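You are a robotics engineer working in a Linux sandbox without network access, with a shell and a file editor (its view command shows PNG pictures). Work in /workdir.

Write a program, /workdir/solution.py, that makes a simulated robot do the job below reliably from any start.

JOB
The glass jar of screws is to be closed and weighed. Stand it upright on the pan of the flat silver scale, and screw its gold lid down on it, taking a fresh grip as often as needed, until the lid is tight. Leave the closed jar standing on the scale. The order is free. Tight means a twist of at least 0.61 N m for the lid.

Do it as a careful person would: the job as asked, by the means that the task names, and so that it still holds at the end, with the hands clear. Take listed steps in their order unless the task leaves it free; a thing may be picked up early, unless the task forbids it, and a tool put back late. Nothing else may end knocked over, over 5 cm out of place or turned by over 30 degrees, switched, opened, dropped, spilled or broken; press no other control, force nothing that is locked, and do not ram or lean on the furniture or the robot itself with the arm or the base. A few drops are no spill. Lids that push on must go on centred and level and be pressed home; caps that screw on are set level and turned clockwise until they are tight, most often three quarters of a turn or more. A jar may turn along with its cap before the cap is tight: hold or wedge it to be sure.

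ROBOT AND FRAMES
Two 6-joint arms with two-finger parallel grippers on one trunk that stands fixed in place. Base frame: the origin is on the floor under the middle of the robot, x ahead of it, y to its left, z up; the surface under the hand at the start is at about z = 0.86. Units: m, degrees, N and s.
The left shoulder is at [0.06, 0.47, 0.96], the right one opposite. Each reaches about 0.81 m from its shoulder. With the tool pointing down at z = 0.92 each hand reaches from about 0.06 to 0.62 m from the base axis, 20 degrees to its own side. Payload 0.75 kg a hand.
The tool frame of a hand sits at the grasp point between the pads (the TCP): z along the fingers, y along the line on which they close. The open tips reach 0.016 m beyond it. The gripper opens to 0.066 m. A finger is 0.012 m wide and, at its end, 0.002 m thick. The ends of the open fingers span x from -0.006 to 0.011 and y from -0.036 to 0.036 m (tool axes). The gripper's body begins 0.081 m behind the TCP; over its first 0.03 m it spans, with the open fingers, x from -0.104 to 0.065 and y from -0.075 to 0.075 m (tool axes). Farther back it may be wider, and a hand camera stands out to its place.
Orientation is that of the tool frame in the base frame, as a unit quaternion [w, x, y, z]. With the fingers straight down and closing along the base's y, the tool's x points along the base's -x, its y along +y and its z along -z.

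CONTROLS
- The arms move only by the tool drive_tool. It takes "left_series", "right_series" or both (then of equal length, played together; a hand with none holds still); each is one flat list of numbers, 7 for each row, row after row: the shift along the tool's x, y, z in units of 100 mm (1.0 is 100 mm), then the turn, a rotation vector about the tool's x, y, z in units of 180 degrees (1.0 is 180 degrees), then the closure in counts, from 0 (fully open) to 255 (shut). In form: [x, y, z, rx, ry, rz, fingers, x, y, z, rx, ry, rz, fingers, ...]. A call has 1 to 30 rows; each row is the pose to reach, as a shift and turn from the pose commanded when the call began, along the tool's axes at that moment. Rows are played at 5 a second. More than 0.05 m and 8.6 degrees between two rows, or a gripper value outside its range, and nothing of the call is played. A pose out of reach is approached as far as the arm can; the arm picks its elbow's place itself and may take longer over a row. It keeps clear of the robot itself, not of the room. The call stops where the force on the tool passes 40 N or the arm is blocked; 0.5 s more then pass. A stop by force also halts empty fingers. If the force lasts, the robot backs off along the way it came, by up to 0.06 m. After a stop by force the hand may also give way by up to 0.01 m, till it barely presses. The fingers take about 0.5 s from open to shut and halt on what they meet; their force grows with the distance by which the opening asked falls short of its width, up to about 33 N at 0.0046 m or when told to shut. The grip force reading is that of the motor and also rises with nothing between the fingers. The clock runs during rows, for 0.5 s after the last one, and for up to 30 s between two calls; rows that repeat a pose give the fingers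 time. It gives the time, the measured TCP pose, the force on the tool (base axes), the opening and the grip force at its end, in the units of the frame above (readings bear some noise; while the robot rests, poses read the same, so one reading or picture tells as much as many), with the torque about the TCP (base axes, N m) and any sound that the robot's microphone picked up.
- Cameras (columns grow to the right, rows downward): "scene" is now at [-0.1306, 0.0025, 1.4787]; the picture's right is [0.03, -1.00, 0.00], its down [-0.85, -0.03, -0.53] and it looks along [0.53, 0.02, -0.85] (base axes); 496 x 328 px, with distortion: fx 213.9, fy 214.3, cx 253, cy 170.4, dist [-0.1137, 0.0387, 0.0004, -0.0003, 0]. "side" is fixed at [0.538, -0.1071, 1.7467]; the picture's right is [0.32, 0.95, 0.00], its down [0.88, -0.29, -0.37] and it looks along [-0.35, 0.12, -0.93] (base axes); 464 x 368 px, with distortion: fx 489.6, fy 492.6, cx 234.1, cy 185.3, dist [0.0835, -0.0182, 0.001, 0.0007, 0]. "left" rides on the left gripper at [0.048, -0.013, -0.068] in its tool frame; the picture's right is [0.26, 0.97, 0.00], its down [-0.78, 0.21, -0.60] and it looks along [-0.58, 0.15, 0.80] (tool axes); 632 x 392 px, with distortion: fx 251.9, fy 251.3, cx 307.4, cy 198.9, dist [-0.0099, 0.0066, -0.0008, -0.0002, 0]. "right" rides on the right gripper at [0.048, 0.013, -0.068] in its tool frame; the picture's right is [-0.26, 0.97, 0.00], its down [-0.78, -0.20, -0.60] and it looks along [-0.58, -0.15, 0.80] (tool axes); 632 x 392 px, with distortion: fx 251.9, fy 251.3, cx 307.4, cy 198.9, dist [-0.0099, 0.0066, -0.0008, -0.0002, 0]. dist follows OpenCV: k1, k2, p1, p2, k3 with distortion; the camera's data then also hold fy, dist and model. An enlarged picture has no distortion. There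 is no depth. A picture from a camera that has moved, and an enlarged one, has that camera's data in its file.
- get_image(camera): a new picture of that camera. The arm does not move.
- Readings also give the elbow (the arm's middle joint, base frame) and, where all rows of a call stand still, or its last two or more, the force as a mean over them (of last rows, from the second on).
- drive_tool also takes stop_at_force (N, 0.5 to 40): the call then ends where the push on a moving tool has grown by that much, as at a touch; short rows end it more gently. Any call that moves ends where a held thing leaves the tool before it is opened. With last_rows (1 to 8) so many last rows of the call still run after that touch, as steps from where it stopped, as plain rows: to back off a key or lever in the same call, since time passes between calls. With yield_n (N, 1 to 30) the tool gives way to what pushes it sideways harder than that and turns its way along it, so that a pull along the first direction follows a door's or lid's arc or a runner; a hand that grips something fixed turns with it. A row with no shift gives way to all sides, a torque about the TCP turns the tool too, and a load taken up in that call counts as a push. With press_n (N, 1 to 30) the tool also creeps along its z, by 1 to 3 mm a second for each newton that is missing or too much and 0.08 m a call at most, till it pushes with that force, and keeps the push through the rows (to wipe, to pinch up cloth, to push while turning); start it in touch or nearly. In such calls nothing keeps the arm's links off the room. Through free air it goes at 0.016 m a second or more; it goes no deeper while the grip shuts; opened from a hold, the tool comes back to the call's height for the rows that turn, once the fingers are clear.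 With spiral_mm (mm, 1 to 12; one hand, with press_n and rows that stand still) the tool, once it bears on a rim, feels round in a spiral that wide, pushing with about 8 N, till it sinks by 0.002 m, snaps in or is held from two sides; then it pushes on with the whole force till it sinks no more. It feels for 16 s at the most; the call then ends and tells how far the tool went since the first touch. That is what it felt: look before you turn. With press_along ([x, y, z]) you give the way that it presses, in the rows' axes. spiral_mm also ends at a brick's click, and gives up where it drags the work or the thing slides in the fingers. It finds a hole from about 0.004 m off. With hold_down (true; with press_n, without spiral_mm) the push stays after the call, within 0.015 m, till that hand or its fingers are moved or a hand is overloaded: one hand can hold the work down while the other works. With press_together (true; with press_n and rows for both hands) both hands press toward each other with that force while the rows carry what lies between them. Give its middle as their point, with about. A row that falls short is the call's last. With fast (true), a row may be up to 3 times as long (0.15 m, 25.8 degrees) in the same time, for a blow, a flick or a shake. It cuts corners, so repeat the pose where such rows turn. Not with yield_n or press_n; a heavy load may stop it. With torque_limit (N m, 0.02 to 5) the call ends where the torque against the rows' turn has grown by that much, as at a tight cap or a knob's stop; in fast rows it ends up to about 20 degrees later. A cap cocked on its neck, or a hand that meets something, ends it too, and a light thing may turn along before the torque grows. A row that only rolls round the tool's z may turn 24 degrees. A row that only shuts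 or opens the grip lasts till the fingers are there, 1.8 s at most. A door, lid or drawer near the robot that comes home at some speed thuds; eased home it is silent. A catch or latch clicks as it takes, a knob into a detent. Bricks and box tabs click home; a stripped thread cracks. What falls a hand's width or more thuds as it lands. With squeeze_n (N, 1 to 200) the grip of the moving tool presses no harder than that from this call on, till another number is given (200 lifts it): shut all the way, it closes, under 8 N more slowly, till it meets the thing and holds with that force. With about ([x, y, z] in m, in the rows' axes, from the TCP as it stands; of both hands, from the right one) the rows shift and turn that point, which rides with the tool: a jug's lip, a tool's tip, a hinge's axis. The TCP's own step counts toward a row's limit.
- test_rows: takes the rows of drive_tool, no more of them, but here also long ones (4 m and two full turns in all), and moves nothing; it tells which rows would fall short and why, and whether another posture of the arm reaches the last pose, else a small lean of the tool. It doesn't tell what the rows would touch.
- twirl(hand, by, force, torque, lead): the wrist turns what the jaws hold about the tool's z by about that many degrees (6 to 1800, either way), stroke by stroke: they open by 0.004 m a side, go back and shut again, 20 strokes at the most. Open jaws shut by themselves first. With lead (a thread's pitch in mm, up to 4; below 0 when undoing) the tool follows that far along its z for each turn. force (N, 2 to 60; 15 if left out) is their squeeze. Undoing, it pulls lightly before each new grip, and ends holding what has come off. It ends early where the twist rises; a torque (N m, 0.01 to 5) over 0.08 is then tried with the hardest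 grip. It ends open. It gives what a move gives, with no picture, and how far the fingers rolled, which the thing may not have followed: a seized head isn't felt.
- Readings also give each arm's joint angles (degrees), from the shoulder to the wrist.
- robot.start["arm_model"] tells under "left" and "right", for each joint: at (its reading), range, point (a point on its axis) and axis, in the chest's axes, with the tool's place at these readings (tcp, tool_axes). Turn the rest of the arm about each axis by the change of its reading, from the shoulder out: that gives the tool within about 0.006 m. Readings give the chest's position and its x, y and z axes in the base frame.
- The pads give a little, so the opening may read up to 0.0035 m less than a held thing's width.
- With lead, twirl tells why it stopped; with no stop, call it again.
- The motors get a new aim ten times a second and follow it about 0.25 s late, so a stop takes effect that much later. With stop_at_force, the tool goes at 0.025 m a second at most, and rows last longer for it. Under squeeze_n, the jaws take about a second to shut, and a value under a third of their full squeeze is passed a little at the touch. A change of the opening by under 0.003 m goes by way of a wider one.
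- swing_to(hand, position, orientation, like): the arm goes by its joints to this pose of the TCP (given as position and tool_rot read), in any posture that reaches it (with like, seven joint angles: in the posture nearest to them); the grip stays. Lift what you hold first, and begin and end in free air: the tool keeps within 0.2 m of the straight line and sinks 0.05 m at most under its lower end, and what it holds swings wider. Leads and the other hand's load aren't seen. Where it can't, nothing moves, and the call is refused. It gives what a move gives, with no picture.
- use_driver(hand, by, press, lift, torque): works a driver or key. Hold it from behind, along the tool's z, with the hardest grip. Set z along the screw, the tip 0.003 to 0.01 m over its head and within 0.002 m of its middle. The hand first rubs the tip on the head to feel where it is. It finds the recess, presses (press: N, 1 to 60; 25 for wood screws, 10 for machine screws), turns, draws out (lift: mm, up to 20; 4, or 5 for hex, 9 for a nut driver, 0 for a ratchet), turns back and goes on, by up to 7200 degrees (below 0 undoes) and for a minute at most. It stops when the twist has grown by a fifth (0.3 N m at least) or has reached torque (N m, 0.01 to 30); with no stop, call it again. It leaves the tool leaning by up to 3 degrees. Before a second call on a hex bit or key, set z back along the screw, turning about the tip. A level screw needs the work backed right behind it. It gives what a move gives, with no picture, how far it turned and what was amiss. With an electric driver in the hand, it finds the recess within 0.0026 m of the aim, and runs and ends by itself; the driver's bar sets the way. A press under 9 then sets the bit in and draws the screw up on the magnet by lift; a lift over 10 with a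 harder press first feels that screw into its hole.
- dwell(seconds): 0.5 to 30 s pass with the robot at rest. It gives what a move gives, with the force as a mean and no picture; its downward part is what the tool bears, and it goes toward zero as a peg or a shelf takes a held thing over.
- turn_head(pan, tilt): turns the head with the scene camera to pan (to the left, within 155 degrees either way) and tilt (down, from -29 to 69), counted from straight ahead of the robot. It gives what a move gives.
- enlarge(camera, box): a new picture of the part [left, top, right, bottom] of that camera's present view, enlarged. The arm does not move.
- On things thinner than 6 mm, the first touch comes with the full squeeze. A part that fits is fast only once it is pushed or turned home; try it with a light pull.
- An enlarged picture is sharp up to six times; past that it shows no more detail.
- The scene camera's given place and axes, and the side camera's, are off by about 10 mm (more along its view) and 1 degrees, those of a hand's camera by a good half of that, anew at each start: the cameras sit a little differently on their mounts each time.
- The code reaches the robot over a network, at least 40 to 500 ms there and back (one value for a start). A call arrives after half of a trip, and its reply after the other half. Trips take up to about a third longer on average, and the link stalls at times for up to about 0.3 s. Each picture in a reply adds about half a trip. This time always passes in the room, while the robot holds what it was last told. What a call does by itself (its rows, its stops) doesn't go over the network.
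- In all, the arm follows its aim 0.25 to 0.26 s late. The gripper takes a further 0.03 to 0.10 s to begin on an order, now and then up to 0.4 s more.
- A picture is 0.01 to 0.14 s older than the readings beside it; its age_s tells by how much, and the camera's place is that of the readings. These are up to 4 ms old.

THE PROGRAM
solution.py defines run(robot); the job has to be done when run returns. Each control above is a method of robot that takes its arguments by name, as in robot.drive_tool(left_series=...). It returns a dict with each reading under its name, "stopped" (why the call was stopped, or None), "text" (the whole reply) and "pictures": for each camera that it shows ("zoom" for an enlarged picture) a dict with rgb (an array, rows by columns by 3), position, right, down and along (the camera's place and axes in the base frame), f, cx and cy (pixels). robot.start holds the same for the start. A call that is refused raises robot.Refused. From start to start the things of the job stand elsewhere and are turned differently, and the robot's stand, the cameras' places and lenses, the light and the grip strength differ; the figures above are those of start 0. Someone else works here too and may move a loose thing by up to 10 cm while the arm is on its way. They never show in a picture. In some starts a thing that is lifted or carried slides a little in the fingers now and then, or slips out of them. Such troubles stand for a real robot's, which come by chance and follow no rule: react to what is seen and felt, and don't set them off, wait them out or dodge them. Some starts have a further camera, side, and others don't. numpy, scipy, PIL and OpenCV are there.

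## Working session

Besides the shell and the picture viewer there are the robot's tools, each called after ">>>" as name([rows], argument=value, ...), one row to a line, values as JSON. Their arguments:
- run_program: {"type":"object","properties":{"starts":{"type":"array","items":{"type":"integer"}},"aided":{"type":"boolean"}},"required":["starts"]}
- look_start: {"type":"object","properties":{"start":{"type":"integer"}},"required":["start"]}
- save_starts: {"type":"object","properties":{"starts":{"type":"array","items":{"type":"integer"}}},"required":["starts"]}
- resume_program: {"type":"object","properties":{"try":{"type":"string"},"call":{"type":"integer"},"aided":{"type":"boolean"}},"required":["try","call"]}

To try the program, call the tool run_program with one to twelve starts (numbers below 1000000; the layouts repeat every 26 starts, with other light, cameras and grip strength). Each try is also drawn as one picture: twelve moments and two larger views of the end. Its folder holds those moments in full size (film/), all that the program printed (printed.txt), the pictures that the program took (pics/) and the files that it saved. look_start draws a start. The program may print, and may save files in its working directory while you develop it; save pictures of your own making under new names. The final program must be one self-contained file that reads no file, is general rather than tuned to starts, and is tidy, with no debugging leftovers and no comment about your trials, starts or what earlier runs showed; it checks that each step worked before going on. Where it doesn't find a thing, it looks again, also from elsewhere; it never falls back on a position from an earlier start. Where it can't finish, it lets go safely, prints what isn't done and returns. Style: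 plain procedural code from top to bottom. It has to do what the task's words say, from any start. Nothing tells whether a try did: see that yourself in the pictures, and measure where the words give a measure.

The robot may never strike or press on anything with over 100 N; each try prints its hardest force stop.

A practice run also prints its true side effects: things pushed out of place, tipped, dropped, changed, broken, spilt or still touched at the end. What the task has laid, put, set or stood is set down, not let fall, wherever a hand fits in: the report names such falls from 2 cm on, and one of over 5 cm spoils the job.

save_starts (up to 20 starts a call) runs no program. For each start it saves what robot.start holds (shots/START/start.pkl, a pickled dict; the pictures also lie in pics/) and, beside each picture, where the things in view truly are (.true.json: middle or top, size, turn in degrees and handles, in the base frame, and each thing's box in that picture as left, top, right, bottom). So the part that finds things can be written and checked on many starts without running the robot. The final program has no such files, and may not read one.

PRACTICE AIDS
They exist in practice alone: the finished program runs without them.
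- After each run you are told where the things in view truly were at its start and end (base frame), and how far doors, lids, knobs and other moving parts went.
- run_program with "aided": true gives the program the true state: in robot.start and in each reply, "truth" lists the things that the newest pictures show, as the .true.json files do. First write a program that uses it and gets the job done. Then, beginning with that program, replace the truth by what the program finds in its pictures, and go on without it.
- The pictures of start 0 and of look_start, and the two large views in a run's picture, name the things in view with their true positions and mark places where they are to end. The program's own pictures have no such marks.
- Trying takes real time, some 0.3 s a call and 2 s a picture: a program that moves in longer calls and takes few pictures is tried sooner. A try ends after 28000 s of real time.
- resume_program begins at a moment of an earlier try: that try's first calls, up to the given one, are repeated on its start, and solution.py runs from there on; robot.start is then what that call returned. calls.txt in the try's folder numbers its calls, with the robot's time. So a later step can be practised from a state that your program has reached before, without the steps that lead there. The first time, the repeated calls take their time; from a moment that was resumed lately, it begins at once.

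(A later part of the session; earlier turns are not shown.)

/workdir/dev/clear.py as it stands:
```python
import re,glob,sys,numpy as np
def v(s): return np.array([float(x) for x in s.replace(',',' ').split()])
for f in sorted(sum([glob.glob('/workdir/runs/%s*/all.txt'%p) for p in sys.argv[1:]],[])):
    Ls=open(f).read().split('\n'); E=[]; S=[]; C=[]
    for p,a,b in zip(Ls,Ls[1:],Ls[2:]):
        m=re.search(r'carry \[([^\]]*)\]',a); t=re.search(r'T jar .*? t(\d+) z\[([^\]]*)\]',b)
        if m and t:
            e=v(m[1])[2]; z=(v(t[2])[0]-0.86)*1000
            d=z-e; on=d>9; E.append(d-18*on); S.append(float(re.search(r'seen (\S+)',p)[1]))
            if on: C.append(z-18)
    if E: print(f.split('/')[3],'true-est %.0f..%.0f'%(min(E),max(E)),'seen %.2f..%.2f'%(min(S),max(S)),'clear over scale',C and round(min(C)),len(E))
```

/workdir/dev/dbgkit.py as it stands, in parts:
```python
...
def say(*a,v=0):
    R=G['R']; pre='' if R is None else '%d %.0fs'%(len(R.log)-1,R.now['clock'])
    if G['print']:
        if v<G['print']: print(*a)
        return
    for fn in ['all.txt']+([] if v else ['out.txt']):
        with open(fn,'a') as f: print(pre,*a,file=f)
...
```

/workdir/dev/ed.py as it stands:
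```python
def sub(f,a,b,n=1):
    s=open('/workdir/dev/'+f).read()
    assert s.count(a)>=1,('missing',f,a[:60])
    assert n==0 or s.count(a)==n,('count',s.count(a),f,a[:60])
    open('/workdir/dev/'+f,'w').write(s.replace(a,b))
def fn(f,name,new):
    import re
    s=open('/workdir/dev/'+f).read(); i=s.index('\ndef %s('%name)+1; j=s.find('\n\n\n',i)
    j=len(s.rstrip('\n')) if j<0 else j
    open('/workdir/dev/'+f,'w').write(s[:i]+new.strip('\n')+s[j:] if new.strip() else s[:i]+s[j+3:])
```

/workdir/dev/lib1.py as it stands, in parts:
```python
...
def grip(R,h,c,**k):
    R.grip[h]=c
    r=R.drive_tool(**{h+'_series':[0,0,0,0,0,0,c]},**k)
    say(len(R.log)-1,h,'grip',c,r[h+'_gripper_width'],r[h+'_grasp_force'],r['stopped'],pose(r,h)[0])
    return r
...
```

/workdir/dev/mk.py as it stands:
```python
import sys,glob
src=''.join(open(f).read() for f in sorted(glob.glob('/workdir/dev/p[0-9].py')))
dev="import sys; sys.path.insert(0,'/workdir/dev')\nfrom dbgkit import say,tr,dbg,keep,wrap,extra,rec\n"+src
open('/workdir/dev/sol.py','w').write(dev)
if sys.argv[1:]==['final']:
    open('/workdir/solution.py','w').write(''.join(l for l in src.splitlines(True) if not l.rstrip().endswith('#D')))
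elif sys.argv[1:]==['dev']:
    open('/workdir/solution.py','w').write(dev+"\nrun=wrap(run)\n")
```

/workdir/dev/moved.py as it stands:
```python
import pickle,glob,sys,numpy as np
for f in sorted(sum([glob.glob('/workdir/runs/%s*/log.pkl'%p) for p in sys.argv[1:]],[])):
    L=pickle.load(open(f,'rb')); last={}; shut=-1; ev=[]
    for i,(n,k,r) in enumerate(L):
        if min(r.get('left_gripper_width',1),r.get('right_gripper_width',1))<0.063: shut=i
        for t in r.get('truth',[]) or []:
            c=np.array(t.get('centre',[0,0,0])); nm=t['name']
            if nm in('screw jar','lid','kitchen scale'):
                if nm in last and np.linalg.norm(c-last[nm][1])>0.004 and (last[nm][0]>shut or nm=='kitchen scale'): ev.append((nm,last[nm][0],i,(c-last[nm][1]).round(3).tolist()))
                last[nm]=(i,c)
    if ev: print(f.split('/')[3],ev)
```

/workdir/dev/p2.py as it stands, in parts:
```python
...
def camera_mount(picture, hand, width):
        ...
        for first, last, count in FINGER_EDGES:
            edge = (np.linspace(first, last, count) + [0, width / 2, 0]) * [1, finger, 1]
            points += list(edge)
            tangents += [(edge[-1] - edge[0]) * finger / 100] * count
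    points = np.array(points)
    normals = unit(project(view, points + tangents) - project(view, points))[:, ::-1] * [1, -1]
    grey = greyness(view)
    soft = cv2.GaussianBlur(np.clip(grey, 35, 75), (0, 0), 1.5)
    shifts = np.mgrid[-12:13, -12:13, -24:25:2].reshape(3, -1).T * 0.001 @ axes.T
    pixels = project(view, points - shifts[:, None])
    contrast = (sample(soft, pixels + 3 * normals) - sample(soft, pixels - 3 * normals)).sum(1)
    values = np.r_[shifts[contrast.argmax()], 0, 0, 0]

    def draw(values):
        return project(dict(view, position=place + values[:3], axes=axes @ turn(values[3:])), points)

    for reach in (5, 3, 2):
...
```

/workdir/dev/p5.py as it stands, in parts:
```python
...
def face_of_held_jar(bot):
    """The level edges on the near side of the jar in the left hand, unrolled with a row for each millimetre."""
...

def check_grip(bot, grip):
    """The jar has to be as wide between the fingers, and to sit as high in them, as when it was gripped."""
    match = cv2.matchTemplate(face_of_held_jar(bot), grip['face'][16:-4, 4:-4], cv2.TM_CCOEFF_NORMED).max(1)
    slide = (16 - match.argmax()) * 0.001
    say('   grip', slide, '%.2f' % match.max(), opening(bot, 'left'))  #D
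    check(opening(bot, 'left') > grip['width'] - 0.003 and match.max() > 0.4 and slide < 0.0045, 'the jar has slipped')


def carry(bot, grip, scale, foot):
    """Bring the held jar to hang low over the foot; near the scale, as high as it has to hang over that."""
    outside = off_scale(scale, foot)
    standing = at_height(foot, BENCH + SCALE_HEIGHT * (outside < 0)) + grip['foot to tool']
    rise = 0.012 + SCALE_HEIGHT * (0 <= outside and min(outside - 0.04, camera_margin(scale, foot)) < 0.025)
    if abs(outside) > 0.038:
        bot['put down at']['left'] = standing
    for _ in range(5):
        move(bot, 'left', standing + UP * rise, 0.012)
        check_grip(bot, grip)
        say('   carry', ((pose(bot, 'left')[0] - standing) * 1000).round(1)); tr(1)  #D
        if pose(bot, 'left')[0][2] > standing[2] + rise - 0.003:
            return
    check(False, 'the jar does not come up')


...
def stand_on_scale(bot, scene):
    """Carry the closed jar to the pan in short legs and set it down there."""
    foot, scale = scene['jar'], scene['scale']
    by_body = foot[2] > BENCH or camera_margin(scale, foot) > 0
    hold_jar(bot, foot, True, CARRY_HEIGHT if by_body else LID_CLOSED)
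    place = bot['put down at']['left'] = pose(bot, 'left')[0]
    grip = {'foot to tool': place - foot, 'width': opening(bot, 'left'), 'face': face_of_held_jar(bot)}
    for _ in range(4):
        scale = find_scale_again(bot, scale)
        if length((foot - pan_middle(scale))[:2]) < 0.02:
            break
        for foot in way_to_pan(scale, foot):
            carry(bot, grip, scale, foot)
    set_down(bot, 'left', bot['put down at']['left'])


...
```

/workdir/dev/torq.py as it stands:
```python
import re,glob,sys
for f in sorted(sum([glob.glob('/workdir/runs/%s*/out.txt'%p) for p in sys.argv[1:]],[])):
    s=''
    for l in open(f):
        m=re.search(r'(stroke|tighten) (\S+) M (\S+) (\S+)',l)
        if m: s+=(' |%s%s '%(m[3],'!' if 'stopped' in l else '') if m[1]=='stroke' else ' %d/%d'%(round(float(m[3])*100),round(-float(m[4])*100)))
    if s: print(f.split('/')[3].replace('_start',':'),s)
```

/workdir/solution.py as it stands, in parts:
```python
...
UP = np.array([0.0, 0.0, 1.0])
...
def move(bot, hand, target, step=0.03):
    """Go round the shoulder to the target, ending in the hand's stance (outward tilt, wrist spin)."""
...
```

>>> run_program(starts=[35,101,103,104,105,106], aided=true)

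```text
start 35: the program ran to its end; ended at 384 s after 265 calls; force stops 0; side effects: none; picture: runs/022_start35/film.png
truly, at the start (base frame, m): screw jar middle [0.412, -0.213, 0.906], turned -66.0 degrees; kitchen scale pan top [0.418, 0.1, 0.878], turned -90.0 degrees; microfibre cloth middle [0.412, 0.498, 0.863], its own corners [[0.287, 0.626, 0.863], [0.282, 0.382, 0.864], [0.529, 0.376, 0.863], [0.533, 0.619, 0.864]], 100% lying open; lid middle [0.3, -0.07, 0.867], turned -90.0 degrees; test card middle [0.31, 0.275, 0.86], turned 0.0 degrees; dryer door middle [0.73, 0.547, 0.988], turned to 0.0 degrees (shut 0.0, open 110.0); short rail clamp middle [0.595, -0.403, 0.866], turned -81.0 degrees; dryer heat dial middle [0.731, 0.4, 0.986], turned to -50.0 degrees (shut -50.0, open 50.0); relay socket middle [0.618, -0.355, 0.869], turned -89.0 degrees; rubber stamp middle [0.6, 0.26, 0.899], turned -80.0 degrees; relay socket middle [0.637, -0.362, 0.885], turned -50.0 degrees; long rail clamp middle [0.593, -0.43, 0.866], turned -90.0 degrees; relay socket middle [0.632, -0.423, 0.885], turned -70.0 degrees; relay socket middle [0.667, -0.363, 0.897], turned -106.0 degrees; dryer heat switch middle [0.726, 0.4, 0.915], turned to -25.0 degrees (shut -25.0, open 25.0); relay socket middle [0.644, -0.439, 0.899], turned 117.0 degrees
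truly, at the end (base frame, m): screw jar middle [0.414, 0.093, 0.924], turned -35.0 degrees; kitchen scale pan top [0.418, 0.1, 0.878], turned -90.0 degrees; test card middle [0.31, 0.275, 0.86], turned 0.0 degrees; rubber stamp middle [0.6, 0.26, 0.899], turned -80.0 degrees; microfibre cloth middle [0.412, 0.498, 0.863], its own corners [[0.287, 0.626, 0.863], [0.282, 0.382, 0.864], [0.529, 0.376, 0.863], [0.533, 0.619, 0.864]], 100% lying open; lid middle [0.414, 0.093, 0.967], turned 93.0 degrees; kitchen scale middle [0.4, 0.1, 0.869], turned -90.0 degrees; dryer heat dial middle [0.731, 0.4, 0.986], turned to -50.0 degrees (shut -50.0, open 50.0); ink pad middle [0.685, 0.27, 0.866], turned -90.0 degrees; dryer heat switch middle [0.726, 0.4, 0.915], turned to -25.0 degrees (shut -25.0, open 25.0); kitchen scale tare button middle [0.314, 0.045, 0.879], slid to -0.0 (shut 0.0, open 0.002); dryer door middle [0.73, 0.547, 0.988], turned to 0.0 degrees (shut 0.0, open 110.0); long rail clamp middle [0.593, -0.43, 0.866], turned -90.0 degrees; short rail clamp middle [0.595, -0.403, 0.866], turned -81.0 degrees; grey terminal block with a red wire middle [0.594, -0.499, 0.864], turned -90.0 degrees; relay socket middle [0.632, -0.423, 0.885], turned -70.0 degrees
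truly, parts that move: dryer door turns from 0 (shut) to 110 (open) degrees: 0 at the start, 0 to 0 on the way, 0 at the end; dryer heat dial turns from -50 (shut) to 50 (open) degrees: -50 at the start, -50 to -50 on the way, -50 at the end; dryer heat switch turns from -25 (shut) to 25 (open) degrees: -25 at the start, -25 to -25 on the way, -25 at the end; kitchen scale tare button slides from 0 (shut) to 2 (open) mm: -0 at the start, -0 to -0 on the way, -0 at the end; print key slides from 0 (shut) to 4 (open) mm: -0 at the start, -0 to -0 on the way, -0 at the end; grey push button cap slides from 0 (shut) to 5 (open) mm: -0 at the start, -0 to -0 on the way, -0 at the end; printer lid turns from 0 (shut) to 105 (open) degrees: -0 at the start, -0 to -0 on the way, -0 at the end; printer power switch turns from -25 (shut) to 25 (open) degrees: -25 at the start, -25 to -25 on the way, -25 at the end
Trouble: the jar has slipped
The closed jar stands on the scale.

start 101: the program ran to its end; ended at 375 s after 250 calls; force stops 0; side effects: none; picture: runs/022_start101/film.png
truly, at the start (base frame, m): screw jar middle [0.327, -0.185, 0.906], turned -163.0 degrees; kitchen scale pan top [0.418, 0.1, 0.878], turned -90.0 degrees; kitchen scale tare button middle [0.314, 0.045, 0.879], slid to -0.0 (shut 0.0, open 0.002); lid middle [0.3, -0.07, 0.867], turned -90.0 degrees; kitchen scale middle [0.4, 0.1, 0.869], turned -90.0 degrees; test card middle [0.31, 0.275, 0.86], turned 0.0 degrees; label roll middle [0.6, 0.0, 0.886], turned -90.0 degrees; short rail clamp middle [0.595, -0.403, 0.866], turned -81.0 degrees; relay socket middle [0.618, -0.355, 0.869], turned -89.0 degrees; long rail clamp middle [0.593, -0.43, 0.866],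 turned -90.0 degrees; relay socket middle [0.637, -0.361, 0.885], turned -50.0 degrees; rubber stamp middle [0.6, 0.26, 0.899], turned -80.0 degrees; relay socket middle [0.632, -0.423, 0.885], turned -70.0 degrees; relay socket middle [0.644, -0.439, 0.899], turned 117.0 degrees; relay socket middle [0.667, -0.363, 0.897], turned -106.0 degrees; relay socket middle [0.63, -0.419, 0.869], turned -67.0 degrees
truly, at the end (base frame, m): screw jar middle [0.415, 0.095, 0.924], turned -143.0 degrees; kitchen scale pan top [0.418, 0.1, 0.878], turned -90.0 degrees; test card middle [0.31, 0.275, 0.86], turned 0.0 degrees; rubber stamp middle [0.6, 0.26, 0.899], turned -80.0 degrees; microfibre cloth middle [0.412, 0.498, 0.863], its own corners [[0.287, 0.626, 0.863], [0.282, 0.382, 0.864], [0.529, 0.376, 0.863], [0.533, 0.619, 0.864]], 100% lying open; lid middle [0.415, 0.095, 0.967], turned 82.0 degrees; kitchen scale middle [0.4, 0.1, 0.869], turned -90.0 degrees; ink pad middle [0.685, 0.27, 0.866], turned -90.0 degrees; dryer heat dial middle [0.731, 0.4, 0.986], turned to -50.0 degrees (shut -50.0, open 50.0); dryer heat switch middle [0.726, 0.4, 0.915], turned to -25.0 degrees (shut -25.0, open 25.0); kitchen scale tare button middle [0.314, 0.045, 0.879], slid to -0.0 (shut 0.0, open 0.002); printer power switch middle [0.707, 0.124, 0.945], turned to -25.0 degrees (shut -25.0, open 25.0); dryer door middle [0.729, 0.548, 0.988], turned to 0.0 degrees (shut 0.0, open 110.0); long rail clamp middle [0.593, -0.43, 0.866], turned -90.0 degrees; short rail clamp middle [0.595, -0.403, 0.866], turned -81.0 degrees; grey terminal block with a red wire middle [0.594, -0.499, 0.864], turned -90.0 degrees
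truly, parts that move: kitchen scale tare button slides from 0 (shut) to 2 (open) mm: -0 at the start, -0 to -0 on the way, -0 at the end; dryer heat dial turns from -50 (shut) to 50 (open) degrees: -50 at the start, -50 to -50 on the way, -50 at the end; dryer heat switch turns from -25 (shut) to 25 (open) degrees: -25 at the start, -25 to -25 on the way, -25 at the end; printer power switch turns from -25 (shut) to 25 (open) degrees: -25 at the start, -25 to -25 on the way, -25 at the end; dryer door turns from 0 (shut) to 110 (open) degrees: 0 at the start, 0 to 0 on the way, 0 at the end; print key slides from 0 (shut) to 4 (open) mm: -0 at the start, -0 to -0 on the way, -0 at the end; printer lid turns from 0 (shut) to 105 (open) degrees: -0 at the start, -0 to -0 on the way, -0 at the end; grey push button cap slides from 0 (shut) to 5 (open) mm: -0 at the start, -0 to -0 on the way, -0 at the end
The closed jar stands on the scale.

start 103: the program ran to its end; ended at 420 s after 316 calls; force stops 0; side effects: none; picture: runs/022_start103/film.png
truly, at the start (base frame, m): screw jar middle [0.426, -0.164, 0.906], turned 18.0 degrees; kitchen scale pan top [0.418, 0.15, 0.878], turned -90.0 degrees; kitchen scale tare button middle [0.314, 0.095, 0.879], slid to -0.0 (shut 0.0, open 0.002); lid middle [0.3, -0.02, 0.867], turned -90.0 degrees; kitchen scale middle [0.4, 0.15, 0.869], turned -90.0 degrees; test card middle [0.31, 0.325, 0.86], turned 0.0 degrees; label roll middle [0.6, 0.05, 0.886], turned -90.0 degrees; short rail clamp middle [0.595, -0.353, 0.866], turned -81.0 degrees; relay socket middle [0.618, -0.305, 0.869], turned -89.0 degrees; relay socket middle [0.637, -0.311, 0.885], turned -50.0 degrees; long rail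 clamp middle [0.593, -0.38, 0.866], turned -90.0 degrees; relay socket middle [0.632, -0.373, 0.885], turned -70.0 degrees; relay socket middle [0.667, -0.313, 0.897], turned -106.0 degrees; relay socket middle [0.63, -0.369, 0.869], turned -67.0 degrees
truly, at the end (base frame, m): screw jar middle [0.418, 0.15, 0.924], turned 11.0 degrees; kitchen scale pan top [0.418, 0.15, 0.878], turned -90.0 degrees; lid middle [0.418, 0.15, 0.967], turned -20.0 degrees; test card middle [0.31, 0.325, 0.86], turned 0.0 degrees; rubber stamp middle [0.6, 0.31, 0.899], turned -80.0 degrees; kitchen scale middle [0.4, 0.15, 0.869], turned -90.0 degrees; microfibre cloth middle [0.412, 0.548, 0.863], its own corners [[0.287, 0.676, 0.863], [0.282, 0.432, 0.864], [0.529, 0.426, 0.863], [0.533, 0.669, 0.864]], 100% lying open; ink pad middle [0.685, 0.32, 0.866], turned -90.0 degrees; kitchen scale tare button middle [0.314, 0.095, 0.879], slid to -0.0 (shut 0.0, open 0.002); printer power switch middle [0.707, 0.174, 0.945], turned to -25.0 degrees (shut -25.0, open 25.0); dryer heat dial middle [0.731, 0.45, 0.986], turned to -50.0 degrees (shut -50.0, open 50.0); label roll middle [0.6, 0.05, 0.886], turned -90.0 degrees; print key middle [0.712, 0.11, 0.935], slid to -0.0 (shut 0.0, open 0.004); long rail clamp middle [0.593, -0.38, 0.866], turned -90.0 degrees; grey terminal block with a red wire middle [0.594, -0.449, 0.864], turned -90.0 degrees; short rail clamp middle [0.595, -0.353, 0.866], turned -81.0 degrees
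truly, parts that move: kitchen scale tare button slides from 0 (shut) to 2 (open) mm: -0 at the start, -0 to -0 on the way, -0 at the end; printer power switch turns from -25 (shut) to 25 (open) degrees: -25 at the start, -25 to -25 on the way, -25 at the end; dryer heat dial turns from -50 (shut) to 50 (open) degrees: -50 at the start, -50 to -50 on the way, -50 at the end; print key slides from 0 (shut) to 4 (open) mm: -0 at the start, -0 to -0 on the way, -0 at the end; dryer heat switch turns from -25 (shut) to 25 (open) degrees: -25 at the start, -25 to -25 on the way, -25 at the end; dryer door turns from 0 (shut) to 110 (open) degrees: 0 at the start, 0 to 0 on the way, 0 at the end; printer lid turns from 0 (shut) to 105 (open) degrees: -0 at the start, -0 to -0 on the way, -0 at the end; grey push button cap slides from 0 (shut) to 5 (open) mm: -0 at the start, -0 to -0 on the way, -0 at the end
Trouble: the jar has slipped
Trouble: the jar has slipped
The closed jar stands on the scale.

start 104: the program ran to its end; ended at 330 s after 232 calls; force stops 0; side effects: none; picture: runs/022_start104/film.png
truly, at the start (base frame, m): screw jar middle [0.33, -0.19, 0.906], turned 150.0 degrees; kitchen scale pan top [0.418, 0.1, 0.878], turned -90.0 degrees; microfibre cloth middle [0.412, 0.498, 0.863], its own corners [[0.287, 0.626, 0.863], [0.282, 0.382, 0.864], [0.529, 0.376, 0.863], [0.533, 0.619, 0.864]], 100% lying open; test card middle [0.31, 0.275, 0.86], turned 0.0 degrees; lid middle [0.3, -0.07, 0.867], turned -90.0 degrees; short rail clamp middle [0.595, -0.403, 0.866], turned -81.0 degrees; relay socket middle [0.618, -0.355, 0.869], turned -89.0 degrees; long rail clamp middle [0.593, -0.43, 0.866], turned -90.0 degrees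; relay socket middle [0.637, -0.362, 0.885], turned -50.0 degrees; kitchen scale tare button middle [0.314, 0.045, 0.879], slid to -0.0 (shut 0.0, open 0.002); relay socket middle [0.632, -0.423, 0.885], turned -70.0 degrees
truly, at the end (base frame, m): screw jar middle [0.419, 0.093, 0.924], turned 169.0 degrees; kitchen scale pan top [0.418, 0.1, 0.878], turned -90.0 degrees; test card middle [0.31, 0.275, 0.86], turned 0.0 degrees; rubber stamp middle [0.6, 0.26, 0.899], turned -80.0 degrees; lid middle [0.419, 0.093, 0.967], turned 42.0 degrees; microfibre cloth middle [0.412, 0.498, 0.863], its own corners [[0.287, 0.626, 0.863], [0.282, 0.382, 0.864], [0.529, 0.376, 0.863], [0.533, 0.619, 0.864]], 100% lying open; kitchen scale middle [0.4, 0.1, 0.869], turned -90.0 degrees; ink pad middle [0.685, 0.27, 0.866], turned -90.0 degrees; dryer heat dial middle [0.731, 0.4, 0.986], turned to -50.0 degrees (shut -50.0, open 50.0); dryer heat switch middle [0.726, 0.4, 0.915], turned to -25.0 degrees (shut -25.0, open 25.0); kitchen scale tare button middle [0.314, 0.045, 0.879], slid to -0.0 (shut 0.0, open 0.002); long rail clamp middle [0.593, -0.43, 0.866], turned -90.0 degrees; dryer door middle [0.73, 0.547, 0.988], turned to 0.0 degrees (shut 0.0, open 110.0); short rail clamp middle [0.595, -0.403, 0.866], turned -81.0 degrees; grey terminal block with a red wire middle [0.594, -0.499, 0.864], turned -90.0 degrees; label roll middle [0.6, 0.0, 0.886], turned -90.0 degrees
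truly, parts that move: kitchen scale tare button slides from 0 (shut) to 2 (open) mm: -0 at the start, -0 to -0 on the way, -0 at the end; dryer heat dial turns from -50 (shut) to 50 (open) degrees: -50 at the start, -50 to -50 on the way, -50 at the end; dryer heat switch turns from -25 (shut) to 25 (open) degrees: -25 at the start, -25 to -25 on the way, -25 at the end; printer power switch turns from -25 (shut) to 25 (open) degrees: -25 at the start, -25 to -25 on the way, -25 at the end; dryer door turns from 0 (shut) to 110 (open) degrees: 0 at the start, 0 to 0 on the way, 0 at the end; print key slides from 0 (shut) to 4 (open) mm: -0 at the start, -0 to -0 on the way, -0 at the end; printer lid turns from 0 (shut) to 105 (open) degrees: -0 at the start, -0 to -0 on the way, -0 at the end; grey push button cap slides from 0 (shut) to 5 (open) mm: -0 at the start, -0 to -0 on the way, -0 at the end
The closed jar stands on the scale.

start 105: the program ran to its end; ended at 327 s after 259 calls; force stops 0; side effects: none; picture: runs/022_start105/film.png
truly, at the start (base frame, m): screw jar middle [0.514, -0.104, 0.906], turned -106.0 degrees; kitchen scale pan top [0.468, 0.15, 0.878], turned -90.0 degrees; kitchen scale tare button middle [0.364, 0.095, 0.879], slid to -0.0 (shut 0.0, open 0.002); lid middle [0.35, -0.02, 0.867], turned -90.0 degrees; kitchen scale middle [0.45, 0.15, 0.869], turned -90.0 degrees; test card middle [0.36, 0.325, 0.86], turned 0.0 degrees; label roll middle [0.65, 0.05, 0.886], turned -90.0 degrees
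truly, at the end (base frame, m): screw jar middle [0.481, 0.149, 0.924], turned -77.0 degrees; kitchen scale pan top [0.468, 0.15, 0.878], turned -90.0 degrees; test card middle [0.36, 0.325, 0.86], turned 0.0 degrees; lid middle [0.481, 0.149, 0.967], turned 75.0 degrees; kitchen scale middle [0.45, 0.15, 0.869], turned -90.0 degrees; rubber stamp middle [0.65, 0.31, 0.899], turned -80.0 degrees; microfibre cloth middle [0.462, 0.548, 0.863], its own corners [[0.337, 0.676, 0.863], [0.332, 0.432, 0.864], [0.579, 0.426, 0.863], [0.583, 0.669, 0.864]], 100% lying open; kitchen scale tare button middle [0.364, 0.095, 0.879], slid to -0.0 (shut 0.0, open 0.002); ink pad middle [0.735, 0.32, 0.866], turned -90.0 degrees; dryer heat dial middle [0.781, 0.45, 0.986], turned to -50.0 degrees (shut -50.0, open 50.0); printer power switch middle [0.757, 0.174, 0.945], turned to -25.0 degrees (shut -25.0, open 25.0); label roll middle [0.65, 0.05, 0.886], turned -90.0 degrees; print key middle [0.762, 0.11, 0.935], slid to -0.0 (shut 0.0, open 0.004); long rail clamp middle [0.643, -0.38, 0.866], turned -90.0 degrees; grey terminal block with a red wire middle [0.644, -0.449, 0.864], turned -90.0 degrees; short rail clamp middle [0.645, -0.353, 0.866], turned -81.0 degrees
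truly, parts that move: kitchen scale tare button slides from 0 (shut) to 2 (open) mm: -0 at the start, -0 to -0 on the way, -0 at the end; dryer heat dial turns from -50 (shut) to 50 (open) degrees: -50 at the start, -50 to -50 on the way, -50 at the end; printer power switch turns from -25 (shut) to 25 (open) degrees: -25 at the start, -25 to -25 on the way, -25 at the end; print key slides from 0 (shut) to 4 (open) mm: -0 at the start, -0 to -0 on the way, -0 at the end; dryer door turns from 0 (shut) to 110 (open) degrees: 0 at the start, 0 to 0 on the way, 0 at the end; printer lid turns from 0 (shut) to 105 (open) degrees: -0 at the start, -0 to -0 on the way, -0 at the end
The closed jar stands on the scale.

start 106: the program ran to its end; ended at 337 s after 215 calls; force stops 0; side effects: none; picture: runs/022_start106/film.png
truly, at the start (base frame, m): screw jar middle [0.372, -0.142, 0.906], turned 29.0 degrees; kitchen scale pan top [0.418, 0.15, 0.878], turned -90.0 degrees; kitchen scale tare button middle [0.314, 0.095, 0.879], slid to -0.0 (shut 0.0, open 0.002); lid middle [0.3, -0.02, 0.867], turned -90.0 degrees; kitchen scale middle [0.4, 0.15, 0.869], turned -90.0 degrees; test card middle [0.31, 0.325, 0.86], turned 0.0 degrees; label roll middle [0.6, 0.05, 0.886], turned -90.0 degrees; relay socket middle [0.618, -0.305, 0.869], turned -89.0 degrees; short rail clamp middle [0.595, -0.353, 0.866], turned -81.0 degrees; relay socket middle [0.637, -0.311, 0.885], turned -50.0 degrees; long rail clamp middle [0.593, -0.38, 0.866], turned -90.0 degrees; relay socket middle [0.667, -0.313, 0.897], turned -106.0 degrees; relay socket middle [0.632, -0.373, 0.885], turned -70.0 degrees; relay socket middle [0.63, -0.369, 0.869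], turned -67.0 degrees
truly, at the end (base frame, m): screw jar middle [0.415, 0.156, 0.924], turned 51.0 degrees; kitchen scale pan top [0.418, 0.15, 0.878], turned -90.0 degrees; lid middle [0.415, 0.156, 0.967], turned 2.0 degrees; rubber stamp middle [0.6, 0.31, 0.899], turned -80.0 degrees; test card middle [0.31, 0.325, 0.86], turned 0.0 degrees; kitchen scale middle [0.4, 0.15, 0.869], turned -90.0 degrees; microfibre cloth middle [0.412, 0.548, 0.863], its own corners [[0.287, 0.676, 0.863], [0.282, 0.432, 0.864], [0.529, 0.426, 0.863], [0.533, 0.669, 0.864]], 100% lying open; ink pad middle [0.685, 0.32, 0.866], turned -90.0 degrees; dryer heat dial middle [0.731, 0.45, 0.986], turned to -50.0 degrees (shut -50.0, open 50.0); kitchen scale tare button middle [0.314, 0.095, 0.879], slid to -0.0 (shut 0.0, open 0.002); printer power switch middle [0.707, 0.174, 0.945], turned to -25.0 degrees (shut -25.0, open 25.0); label roll middle [0.6, 0.05, 0.886], turned -90.0 degrees; print key middle [0.712, 0.11, 0.935], slid to -0.0 (shut 0.0, open 0.004); long rail clamp middle [0.593, -0.38, 0.866], turned -90.0 degrees; dryer door middle [0.729, 0.598, 0.988], turned to 0.0 degrees (shut 0.0, open 110.0); grey terminal block with a red wire middle [0.594, -0.449, 0.864], turned -90.0 degrees
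truly, parts that move: kitchen scale tare button slides from 0 (shut) to 2 (open) mm: -0 at the start, -0 to -0 on the way, -0 at the end; dryer heat dial turns from -50 (shut) to 50 (open) degrees: -50 at the start, -50 to -50 on the way, -50 at the end; printer power switch turns from -25 (shut) to 25 (open) degrees: -25 at the start, -25 to -25 on the way, -25 at the end; print key slides from 0 (shut) to 4 (open) mm: -0 at the start, -0 to -0 on the way, -0 at the end; dryer door turns from 0 (shut) to 110 (open) degrees: 0 at the start, 0 to 0 on the way, 0 at the end; dryer heat switch turns from -25 (shut) to 25 (open) degrees: -25 at the start, -25 to -25 on the way, -25 at the end; printer lid turns from 0 (shut) to 105 (open) degrees: -0 at the start, -0 to -0 on the way, -0 at the end
The closed jar stands on the scale.
```

```bash
cd /workdir/dev && for s in 35 103; do grep -B5 -A16 TROUBLE ../runs/022_start$s/all.txt | grep -v ' move ' | sed -E 's/ +/ /g; s/ lid \[.*//' | cut -c1-110; done; python3 clear.py 022 2>&1 | tail -1; for d in ../runs/022*; do grep ' grip ' $d/out.txt | awk '{printf "%d/%d ", $4*1000, $5*100}'; echo; done; python3 torq.py 022; python3 moved.py 019 021 022
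```

```text
244 359s grip 0.004 0.67 0.0542
244 359s carry [ 0.4 -0.7 11.4]
244 359s T jar [0.415, 0.08, 0.93] y-36.0 t7 z[0.879, 0.982]
246 360s grip 0.005 0.66 0.0542
246 360s TROUBLE the jar has slipped
246 360s T jar [0.415, 0.095, 0.931] y-35.0 t7 z[0.88, 0.982]
247 363s lower [-0.2 -0.5 8.4]
248 365s lower [ 0.5 -0. 8.4]
249 367s lower [ 0.4 -0.7 6.5]
250 369s relax left [ 0.06 1. 0.25 0.09 -0.22 0.58]
252 371s fingers left 0 0.066 0.1 
259 381s scale (array([0.398, 0.085, 0.878]), 0) 0.96
260 381s
260 381s open jar [0.456 0.083 0.931] 0.63
172 262s grip 0.0 0.96 0.0555
172 262s carry [ 0.4 -0.3 11.8]
172 262s T jar [0.423, -0.104, 0.92] y18.0 t0 z[0.874, 0.967]
174 264s grip 0.008 0.54 0.0567
174 264s TROUBLE the jar has slipped
174 264s T jar [0.422, -0.092, 0.909] y14.0 t8 z[0.858, 0.96]
175 266s lower [ 0.3 -0.7 17.8]
176 268s lower [ 0.3 -0.9 17.7]
177 270s relax left [-0.18 1.34 0.38 -0.09 0.03 -0.34]
179 272s fingers left 0 0.066 0.1 
186 283s scale (array([0.385, 0.166, 0.878]), 0) 0.99
187 283s
187 283s open jar [ 0.417 -0.079 0.945] 0.56
187 283s capped jar [ 0.419 -0.08 0.937] 1.0
188 283s
--
217 316s grip 0.0 1.00 0.0559
217 316s carry [-0.3 -0.1 11.1]
217 316s T jar [0.422, -0.097, 0.917] y10.0 t0 z[0.871, 0.964]
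219 318s grip 0.01 0.71 0.0567
219 318s TROUBLE the jar has slipped
219 318s T jar [0.424, -0.085, 0.907] y7.0 t1 z[0.86, 0.954]
220 320s lower [-1. -1.2 17.9]
221 322s lower [ 0.4 -0.7 18.1]
222 324s relax left [0.04 1.25 0.26 0.13 0.22 0.72]
224 326s fingers left 0 0.066 0.0 
231 336s scale (array([0.385, 0.166, 0.878]), 0) 0.99
232 336s
232 336s open jar [ 0.426 -0.065 0.935] 0.57
232 336s capped jar [ 0.418 -0.064 0.936] 0.97
233 336s
TypeError: 'NoneType' object is not subscriptable
0/96 0/97 0/97 0/96 0/96 0/95 0/95 0/94 0/94 0/93 0/93 0/91 0/91 0/88 0/86 0/83 0/78 0/75 0/74 0/71 0/69 0/68 0/66 
0/100 0/100 0/98 0/97 0/96 8/54 0/98 0/100 10/71 0/99 0/100 0/100 0/100 0/99 0/99 0/99 -1/95 -1/95 -1/95 -1/95 -1/95 -1/95 -1/95 -1/94 -1/94 -1/94 -1/93 
0/98 0/96 0/97 0/99 0/83 0/83 0/81 0/81 0/82 0/83 0/84 0/84 0/86 0/85 0/85 0/84 0/83 0/81 0/79 0/76 0/74 0/71 0/69 
0/96 0/97 0/97 0/97 0/97 0/96 0/96 0/95 0/93 0/94 1/74 1/73 1/72 1/72 1/72 1/71 1/71 1/70 2/59 2/57 2/57 2/57 2/56 
0/98 0/99 0/98 0/97 0/96 0/96 0/95 0/95 0/95 0/95 0/95 0/94 0/94 0/93 0/93 0/93 0/93 0/93 0/92 0/93 0/92 
0/95 0/99 0/94 0/98 0/91 0/91 0/91 0/86 0/83 -1/75 -1/76 -1/76 -1/76 -1/76 -1/76 -1/75 4/68 4/66 4/67 4/66 4/67 5/66 
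022:101  |0.1  |0.1  |-0.31!  58/42 68/60 58/44 36/30 74/56 81/70 95/76
022:103  |0.12  |0.1  |-0.67!  33/26 69/61 88/71 98/83
022:104  |0.09  |0.08  |0.15  |-0.67!  29/20 67/51 82/68 95/78
022:105  |0.08  |0.08  |-0.09!  56/46 63/50 77/64 99/83
022:106  |0.06  |0.09  |-0.22!  46/42 62/50 67/59 87/77 91/78
022:35  |0.07  |0.11  |-0.67!  30/19 79/58 59/50 71/55 92/81
022_start103 [('screw jar', 224, 225, [-0.001, 0.005, 0.0]), ('lid', 224, 225, [-0.001, 0.005, 0.0])]
```

```bash
cd /workdir/dev && cat > e9.py <<'E'
from ed import *
sub('p2.py','np.mgrid[-12:13, -12:13, -24:25:2]','np.mgrid[-14:15, -14:15, -32:33:2]')
sub('p5.py','''def check_grip(bot, grip):
    """The jar has to be as wide between the fingers, and to sit as high in them, as when it was gripped."""''','''def slide_in_grip(bot, grip):
    """How far the jar has slid down in the fingers. More than a little is trouble, as is a narrower grip."""''')
sub('p5.py',"""slide < 0.0045, 'the jar has slipped')
""","""slide < 0.0055, 'the jar has slipped')
    return max(slide, 0)
""")
sub('p5.py',"""        move(bot, 'left', standing + UP * rise, 0.012)
        check_grip(bot, grip)
""","""        move(bot, 'left', standing + UP * (rise + grip['slide']), 0.012)
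        grip['slide'] = slide_in_grip(bot, grip)
""")
sub('p5.py',"standing[2] + rise - 0.003:","standing[2] + rise + grip['slide'] - 0.003:")
sub('p5.py',"'face': face_of_held_jar(bot)}","'face': face_of_held_jar(bot), 'slide': 0}")
sub('p5.py',"rise = 0.012 +","rise = 0.013 +")
E
python3 e9.py; cat > inj1.py <<'E'

_survey,_hold,_top,_past=survey,hold_jar,find_top,look_past_lid
N={'s':0,'h':0,'mode':None,'c':0}
def survey(bot):
    s=_survey(bot); N['s']+=1; n=N['s']
    if N['mode'] is None: N['mode']='cock' if s['lid'][1]<-0.045 else 'move'; N['tilt']=7 if s['jar'][0]>0.36 else 13
    if N['mode']=='move':
        if n==1: s['jar']=s['jar']+[-0.045,0,0]
        if n==2: s['jar']=s['jar']+[-0.08,-0.05,0]
        if n==3: s['lid']=s['lid']+[0.012,-0.012,0]
        if n==4: s['lid']=s['lid']+[0.0,-0.08,0]
        if s['capped']:
            N['c']+=1
            if N['c']==1: s['jar']=s['jar']+[0.04,-0.04,0]
            if N['c']==2: s['scale']=(s['scale'][0]+[0.02,0.045,0],s['scale'][1])
        say('INJECT',n,s['jar'],s['lid'])
    return s
def hold_jar(bot,foot,*a):
    N['h']+=1
    if N['mode']=='move' and N['h']==1: foot=foot+[0.02,-0.095,0]; say('INJECT hold')
    return _hold(bot,foot,*a)
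def find_top(bot,s):
    t=_top(bot,s)
    return t+[-0.02,0.03,0] if N['mode']=='move' and not s['capped'] else t
def look_past_lid(bot,g,o,span):
    c=_past(bot,g,o,span)
    if N['mode']=='cock' and span<0.02 and N['h']==1: bot['stance']['right']=(N['tilt'],bot['stance']['right'][1]); say('INJECT tilt',N['tilt'])
    return c
E
python3 mk.py dev; cat inj1.py >> ../solution.py
```

```text
(no output)
```

>>> run_program(starts=[106,100,104], aided=true)

```text
start 106: the program ran to its end; ended at 532 s after 343 calls; force stops 0; side effects: none; picture: runs/023_start106/film.png
truly, at the start (base frame, m): screw jar middle [0.372, -0.142, 0.906], turned 29.0 degrees; kitchen scale pan top [0.418, 0.15, 0.878], turned -90.0 degrees; kitchen scale tare button middle [0.314, 0.095, 0.879], slid to -0.0 (shut 0.0, open 0.002); lid middle [0.3, -0.02, 0.867], turned -90.0 degrees; kitchen scale middle [0.4, 0.15, 0.869], turned -90.0 degrees; test card middle [0.31, 0.325, 0.86], turned 0.0 degrees; label roll middle [0.6, 0.05, 0.886], turned -90.0 degrees; relay socket middle [0.618, -0.305, 0.869], turned -89.0 degrees; short rail clamp middle [0.595, -0.353, 0.866], turned -81.0 degrees; relay socket middle [0.637, -0.311, 0.885], turned -50.0 degrees; long rail clamp middle [0.593, -0.38, 0.866], turned -90.0 degrees; relay socket middle [0.667, -0.313, 0.897], turned -106.0 degrees; relay socket middle [0.632, -0.373, 0.885], turned -70.0 degrees; relay socket middle [0.63, -0.369, 0.869], turned -67.0 degrees
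truly, at the end (base frame, m): screw jar middle [0.412, 0.161, 0.924], turned 52.0 degrees; kitchen scale pan top [0.418, 0.15, 0.878], turned -90.0 degrees; lid middle [0.412, 0.161, 0.967], turned 55.0 degrees; test card middle [0.31, 0.325, 0.86], turned 0.0 degrees; rubber stamp middle [0.6, 0.31, 0.899], turned -80.0 degrees; kitchen scale middle [0.4, 0.15, 0.869], turned -90.0 degrees; microfibre cloth middle [0.412, 0.548, 0.863], its own corners [[0.287, 0.676, 0.863], [0.282, 0.432, 0.864], [0.529, 0.426, 0.863], [0.533, 0.669, 0.864]], 100% lying open; ink pad middle [0.685, 0.32, 0.866], turned -90.0 degrees; dryer heat dial middle [0.731, 0.45, 0.986], turned to -50.0 degrees (shut -50.0, open 50.0); kitchen scale tare button middle [0.314, 0.095, 0.879], slid to -0.0 (shut 0.0, open 0.002); printer power switch middle [0.707, 0.174, 0.945], turned to -25.0 degrees (shut -25.0, open 25.0); label roll middle [0.6, 0.05, 0.886], turned -90.0 degrees; print key middle [0.712, 0.11, 0.935], slid to -0.0 (shut 0.0, open 0.004); long rail clamp middle [0.593, -0.38, 0.866], turned -90.0 degrees; dryer door middle [0.729, 0.598, 0.988], turned to 0.0 degrees (shut 0.0, open 110.0); grey terminal block with a red wire middle [0.594, -0.449, 0.864], turned -90.0 degrees
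truly, parts that move: kitchen scale tare button slides from 0 (shut) to 2 (open) mm: -0 at the start, -0 to -0 on the way, -0 at the end; dryer heat dial turns from -50 (shut) to 50 (open) degrees: -50 at the start, -50 to -50 on the way, -50 at the end; printer power switch turns from -25 (shut) to 25 (open) degrees: -25 at the start, -25 to -25 on the way, -25 at the end; print key slides from 0 (shut) to 4 (open) mm: -0 at the start, -0 to -0 on the way, -0 at the end; dryer door turns from 0 (shut) to 110 (open) degrees: 0 at the start, 0 to 0 on the way, 0 at the end; dryer heat switch turns from -25 (shut) to 25 (open) degrees: -25 at the start, -25 to -25 on the way, -25 at the end; printer lid turns from 0 (shut) to 105 (open) degrees: -0 at the start, -0 to -0 on the way, -0 at the end
Trouble: the right hand finds things 6 cm from where they were seen
Trouble: the right hand does not find the jar where it was
Trouble: the left hand does not find the jar where it was
Trouble: the right hand finds things 8 cm from where they were seen
Trouble: the left hand finds things 5 cm from where they were seen
The closed jar stands on the scale.

start 100: the program ran to its end; ended at 310 s after 227 calls; force stops 0; side effects: none; picture: runs/023_start100/film.png
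truly, at the start (base frame, m): screw jar middle [0.396, -0.151, 0.906], turned -104.0 degrees; kitchen scale pan top [0.418, 0.1, 0.878], turned -90.0 degrees; kitchen scale tare button middle [0.314, 0.045, 0.879], slid to -0.0 (shut 0.0, open 0.002); lid middle [0.3, -0.07, 0.867], turned -90.0 degrees; kitchen scale middle [0.4, 0.1, 0.869], turned -90.0 degrees; test card middle [0.31, 0.275, 0.86], turned 0.0 degrees; label roll middle [0.6, 0.0, 0.886], turned -90.0 degrees; short rail clamp middle [0.595, -0.403, 0.866], turned -81.0 degrees; relay socket middle [0.618, -0.355, 0.869], turned -89.0 degrees; relay socket middle [0.637, -0.362, 0.885], turned -50.0 degrees; long rail clamp middle [0.593, -0.43, 0.866], turned -90.0 degrees; relay socket middle [0.632, -0.423, 0.885], turned -70.0 degrees; rubber stamp middle [0.6, 0.26, 0.899], turned -80.0 degrees; relay socket middle [0.667, -0.363, 0.897], turned -106.0 degrees; relay socket middle [0.644, -0.439, 0.899], turned 117.0 degrees; relay socket middle [0.63, -0.419, 0.869], turned -67.0 degrees
truly, at the end (base frame, m): screw jar middle [0.415, 0.099, 0.924], turned -94.0 degrees; kitchen scale pan top [0.418, 0.1, 0.878], turned -90.0 degrees; test card middle [0.31, 0.275, 0.86], turned 0.0 degrees; rubber stamp middle [0.6, 0.26, 0.899], turned -80.0 degrees; lid middle [0.415, 0.099, 0.967], turned -46.0 degrees; microfibre cloth middle [0.412, 0.498, 0.863], its own corners [[0.287, 0.626, 0.863], [0.282, 0.382, 0.864], [0.529, 0.376, 0.863], [0.533, 0.619, 0.864]], 100% lying open; kitchen scale middle [0.4, 0.1, 0.869], turned -90.0 degrees; ink pad middle [0.685, 0.27, 0.866], turned -90.0 degrees; dryer heat dial middle [0.731, 0.4, 0.986], turned to -50.0 degrees (shut -50.0,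 open 50.0); kitchen scale tare button middle [0.314, 0.045, 0.879], slid to -0.0 (shut 0.0, open 0.002); printer power switch middle [0.707, 0.124, 0.945], turned to -25.0 degrees (shut -25.0, open 25.0); dryer door middle [0.73, 0.547, 0.988], turned to 0.0 degrees (shut 0.0, open 110.0); long rail clamp middle [0.593, -0.43, 0.866], turned -90.0 degrees; short rail clamp middle [0.595, -0.403, 0.866], turned -81.0 degrees; grey terminal block with a red wire middle [0.594, -0.499, 0.864], turned -90.0 degrees; label roll middle [0.6, 0.0, 0.886], turned -90.0 degrees
truly, parts that move: kitchen scale tare button slides from 0 (shut) to 2 (open) mm: -0 at the start, -0 to -0 on the way, -0 at the end; dryer heat dial turns from -50 (shut) to 50 (open) degrees: -50 at the start, -50 to -50 on the way, -50 at the end; printer power switch turns from -25 (shut) to 25 (open) degrees: -25 at the start, -25 to -25 on the way, -25 at the end; dryer door turns from 0 (shut) to 110 (open) degrees: 0 at the start, 0 to 0 on the way, 0 at the end; print key slides from 0 (shut) to 4 (open) mm: -0 at the start, -0 to -0 on the way, -0 at the end; printer lid turns from 0 (shut) to 105 (open) degrees: -0 at the start, -0 to -0 on the way, -0 at the end; grey push button cap slides from 0 (shut) to 5 (open) mm: -0 at the start, -0 to -0 on the way, -0 at the end
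The closed jar stands on the scale.

start 104: the program ran to its end; ended at 487 s after 326 calls; force stops 0; side effects: none; picture: runs/023_start104/film.png
truly, at the start (base frame, m): screw jar middle [0.33, -0.19, 0.906], turned 150.0 degrees; kitchen scale pan top [0.418, 0.1, 0.878], turned -90.0 degrees; microfibre cloth middle [0.412, 0.498, 0.863], its own corners [[0.287, 0.626, 0.863], [0.282, 0.382, 0.864], [0.529, 0.376, 0.863], [0.533, 0.619, 0.864]], 100% lying open; test card middle [0.31, 0.275, 0.86], turned 0.0 degrees; lid middle [0.3, -0.07, 0.867], turned -90.0 degrees; short rail clamp middle [0.595, -0.403, 0.866], turned -81.0 degrees; relay socket middle [0.618, -0.355, 0.869], turned -89.0 degrees; long rail clamp middle [0.593, -0.43, 0.866], turned -90.0 degrees; relay socket middle [0.637, -0.362, 0.885], turned -50.0 degrees; kitchen scale tare button middle [0.314, 0.045, 0.879], slid to -0.0 (shut 0.0, open 0.002); relay socket middle [0.632, -0.423, 0.885], turned -70.0 degrees
truly, at the end (base frame, m): screw jar middle [0.418, 0.096, 0.924], turned 171.0 degrees; kitchen scale pan top [0.418, 0.1, 0.878], turned -90.0 degrees; test card middle [0.31, 0.275, 0.86], turned 0.0 degrees; rubber stamp middle [0.6, 0.26, 0.899], turned -80.0 degrees; lid middle [0.418, 0.096, 0.967], turned 141.0 degrees; microfibre cloth middle [0.412, 0.498, 0.863], its own corners [[0.287, 0.626, 0.863], [0.282, 0.382, 0.864], [0.529, 0.376, 0.863], [0.533, 0.619, 0.864]], 100% lying open; kitchen scale middle [0.4, 0.1, 0.869], turned -90.0 degrees; ink pad middle [0.685, 0.27, 0.866], turned -90.0 degrees; dryer heat dial middle [0.731, 0.4, 0.986], turned to -50.0 degrees (shut -50.0, open 50.0); dryer heat switch middle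 [0.726, 0.4, 0.915], turned to -25.0 degrees (shut -25.0, open 25.0); kitchen scale tare button middle [0.314, 0.045, 0.879], slid to -0.0 (shut 0.0, open 0.002); long rail clamp middle [0.593, -0.43, 0.866], turned -90.0 degrees; short rail clamp middle [0.595, -0.403, 0.866], turned -81.0 degrees; dryer door middle [0.73, 0.547, 0.988], turned to 0.0 degrees (shut 0.0, open 110.0); label roll middle [0.6, 0.0, 0.886], turned -90.0 degrees; grey terminal block with a red wire middle [0.594, -0.499, 0.864], turned -90.0 degrees
truly, parts that move: kitchen scale tare button slides from 0 (shut) to 2 (open) mm: -0 at the start, -0 to -0 on the way, -0 at the end; dryer heat dial turns from -50 (shut) to 50 (open) degrees: -50 at the start, -50 to -50 on the way, -50 at the end; dryer heat switch turns from -25 (shut) to 25 (open) degrees: -25 at the start, -25 to -25 on the way, -25 at the end; printer power switch turns from -25 (shut) to 25 (open) degrees: -25 at the start, -25 to -25 on the way, -25 at the end; dryer door turns from 0 (shut) to 110 (open) degrees: 0 at the start, 0 to 0 on the way, 0 at the end; print key slides from 0 (shut) to 4 (open) mm: -0 at the start, -0 to -0 on the way, -0 at the end; printer lid turns from 0 (shut) to 105 (open) degrees: -0 at the start, -0 to -0 on the way, -0 at the end; grey push button cap slides from 0 (shut) to 5 (open) mm: -0 at the start, -0 to -0 on the way, -0 at the end
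Trouble: the lid does not sit on the neck
The closed jar stands on the scale.
```

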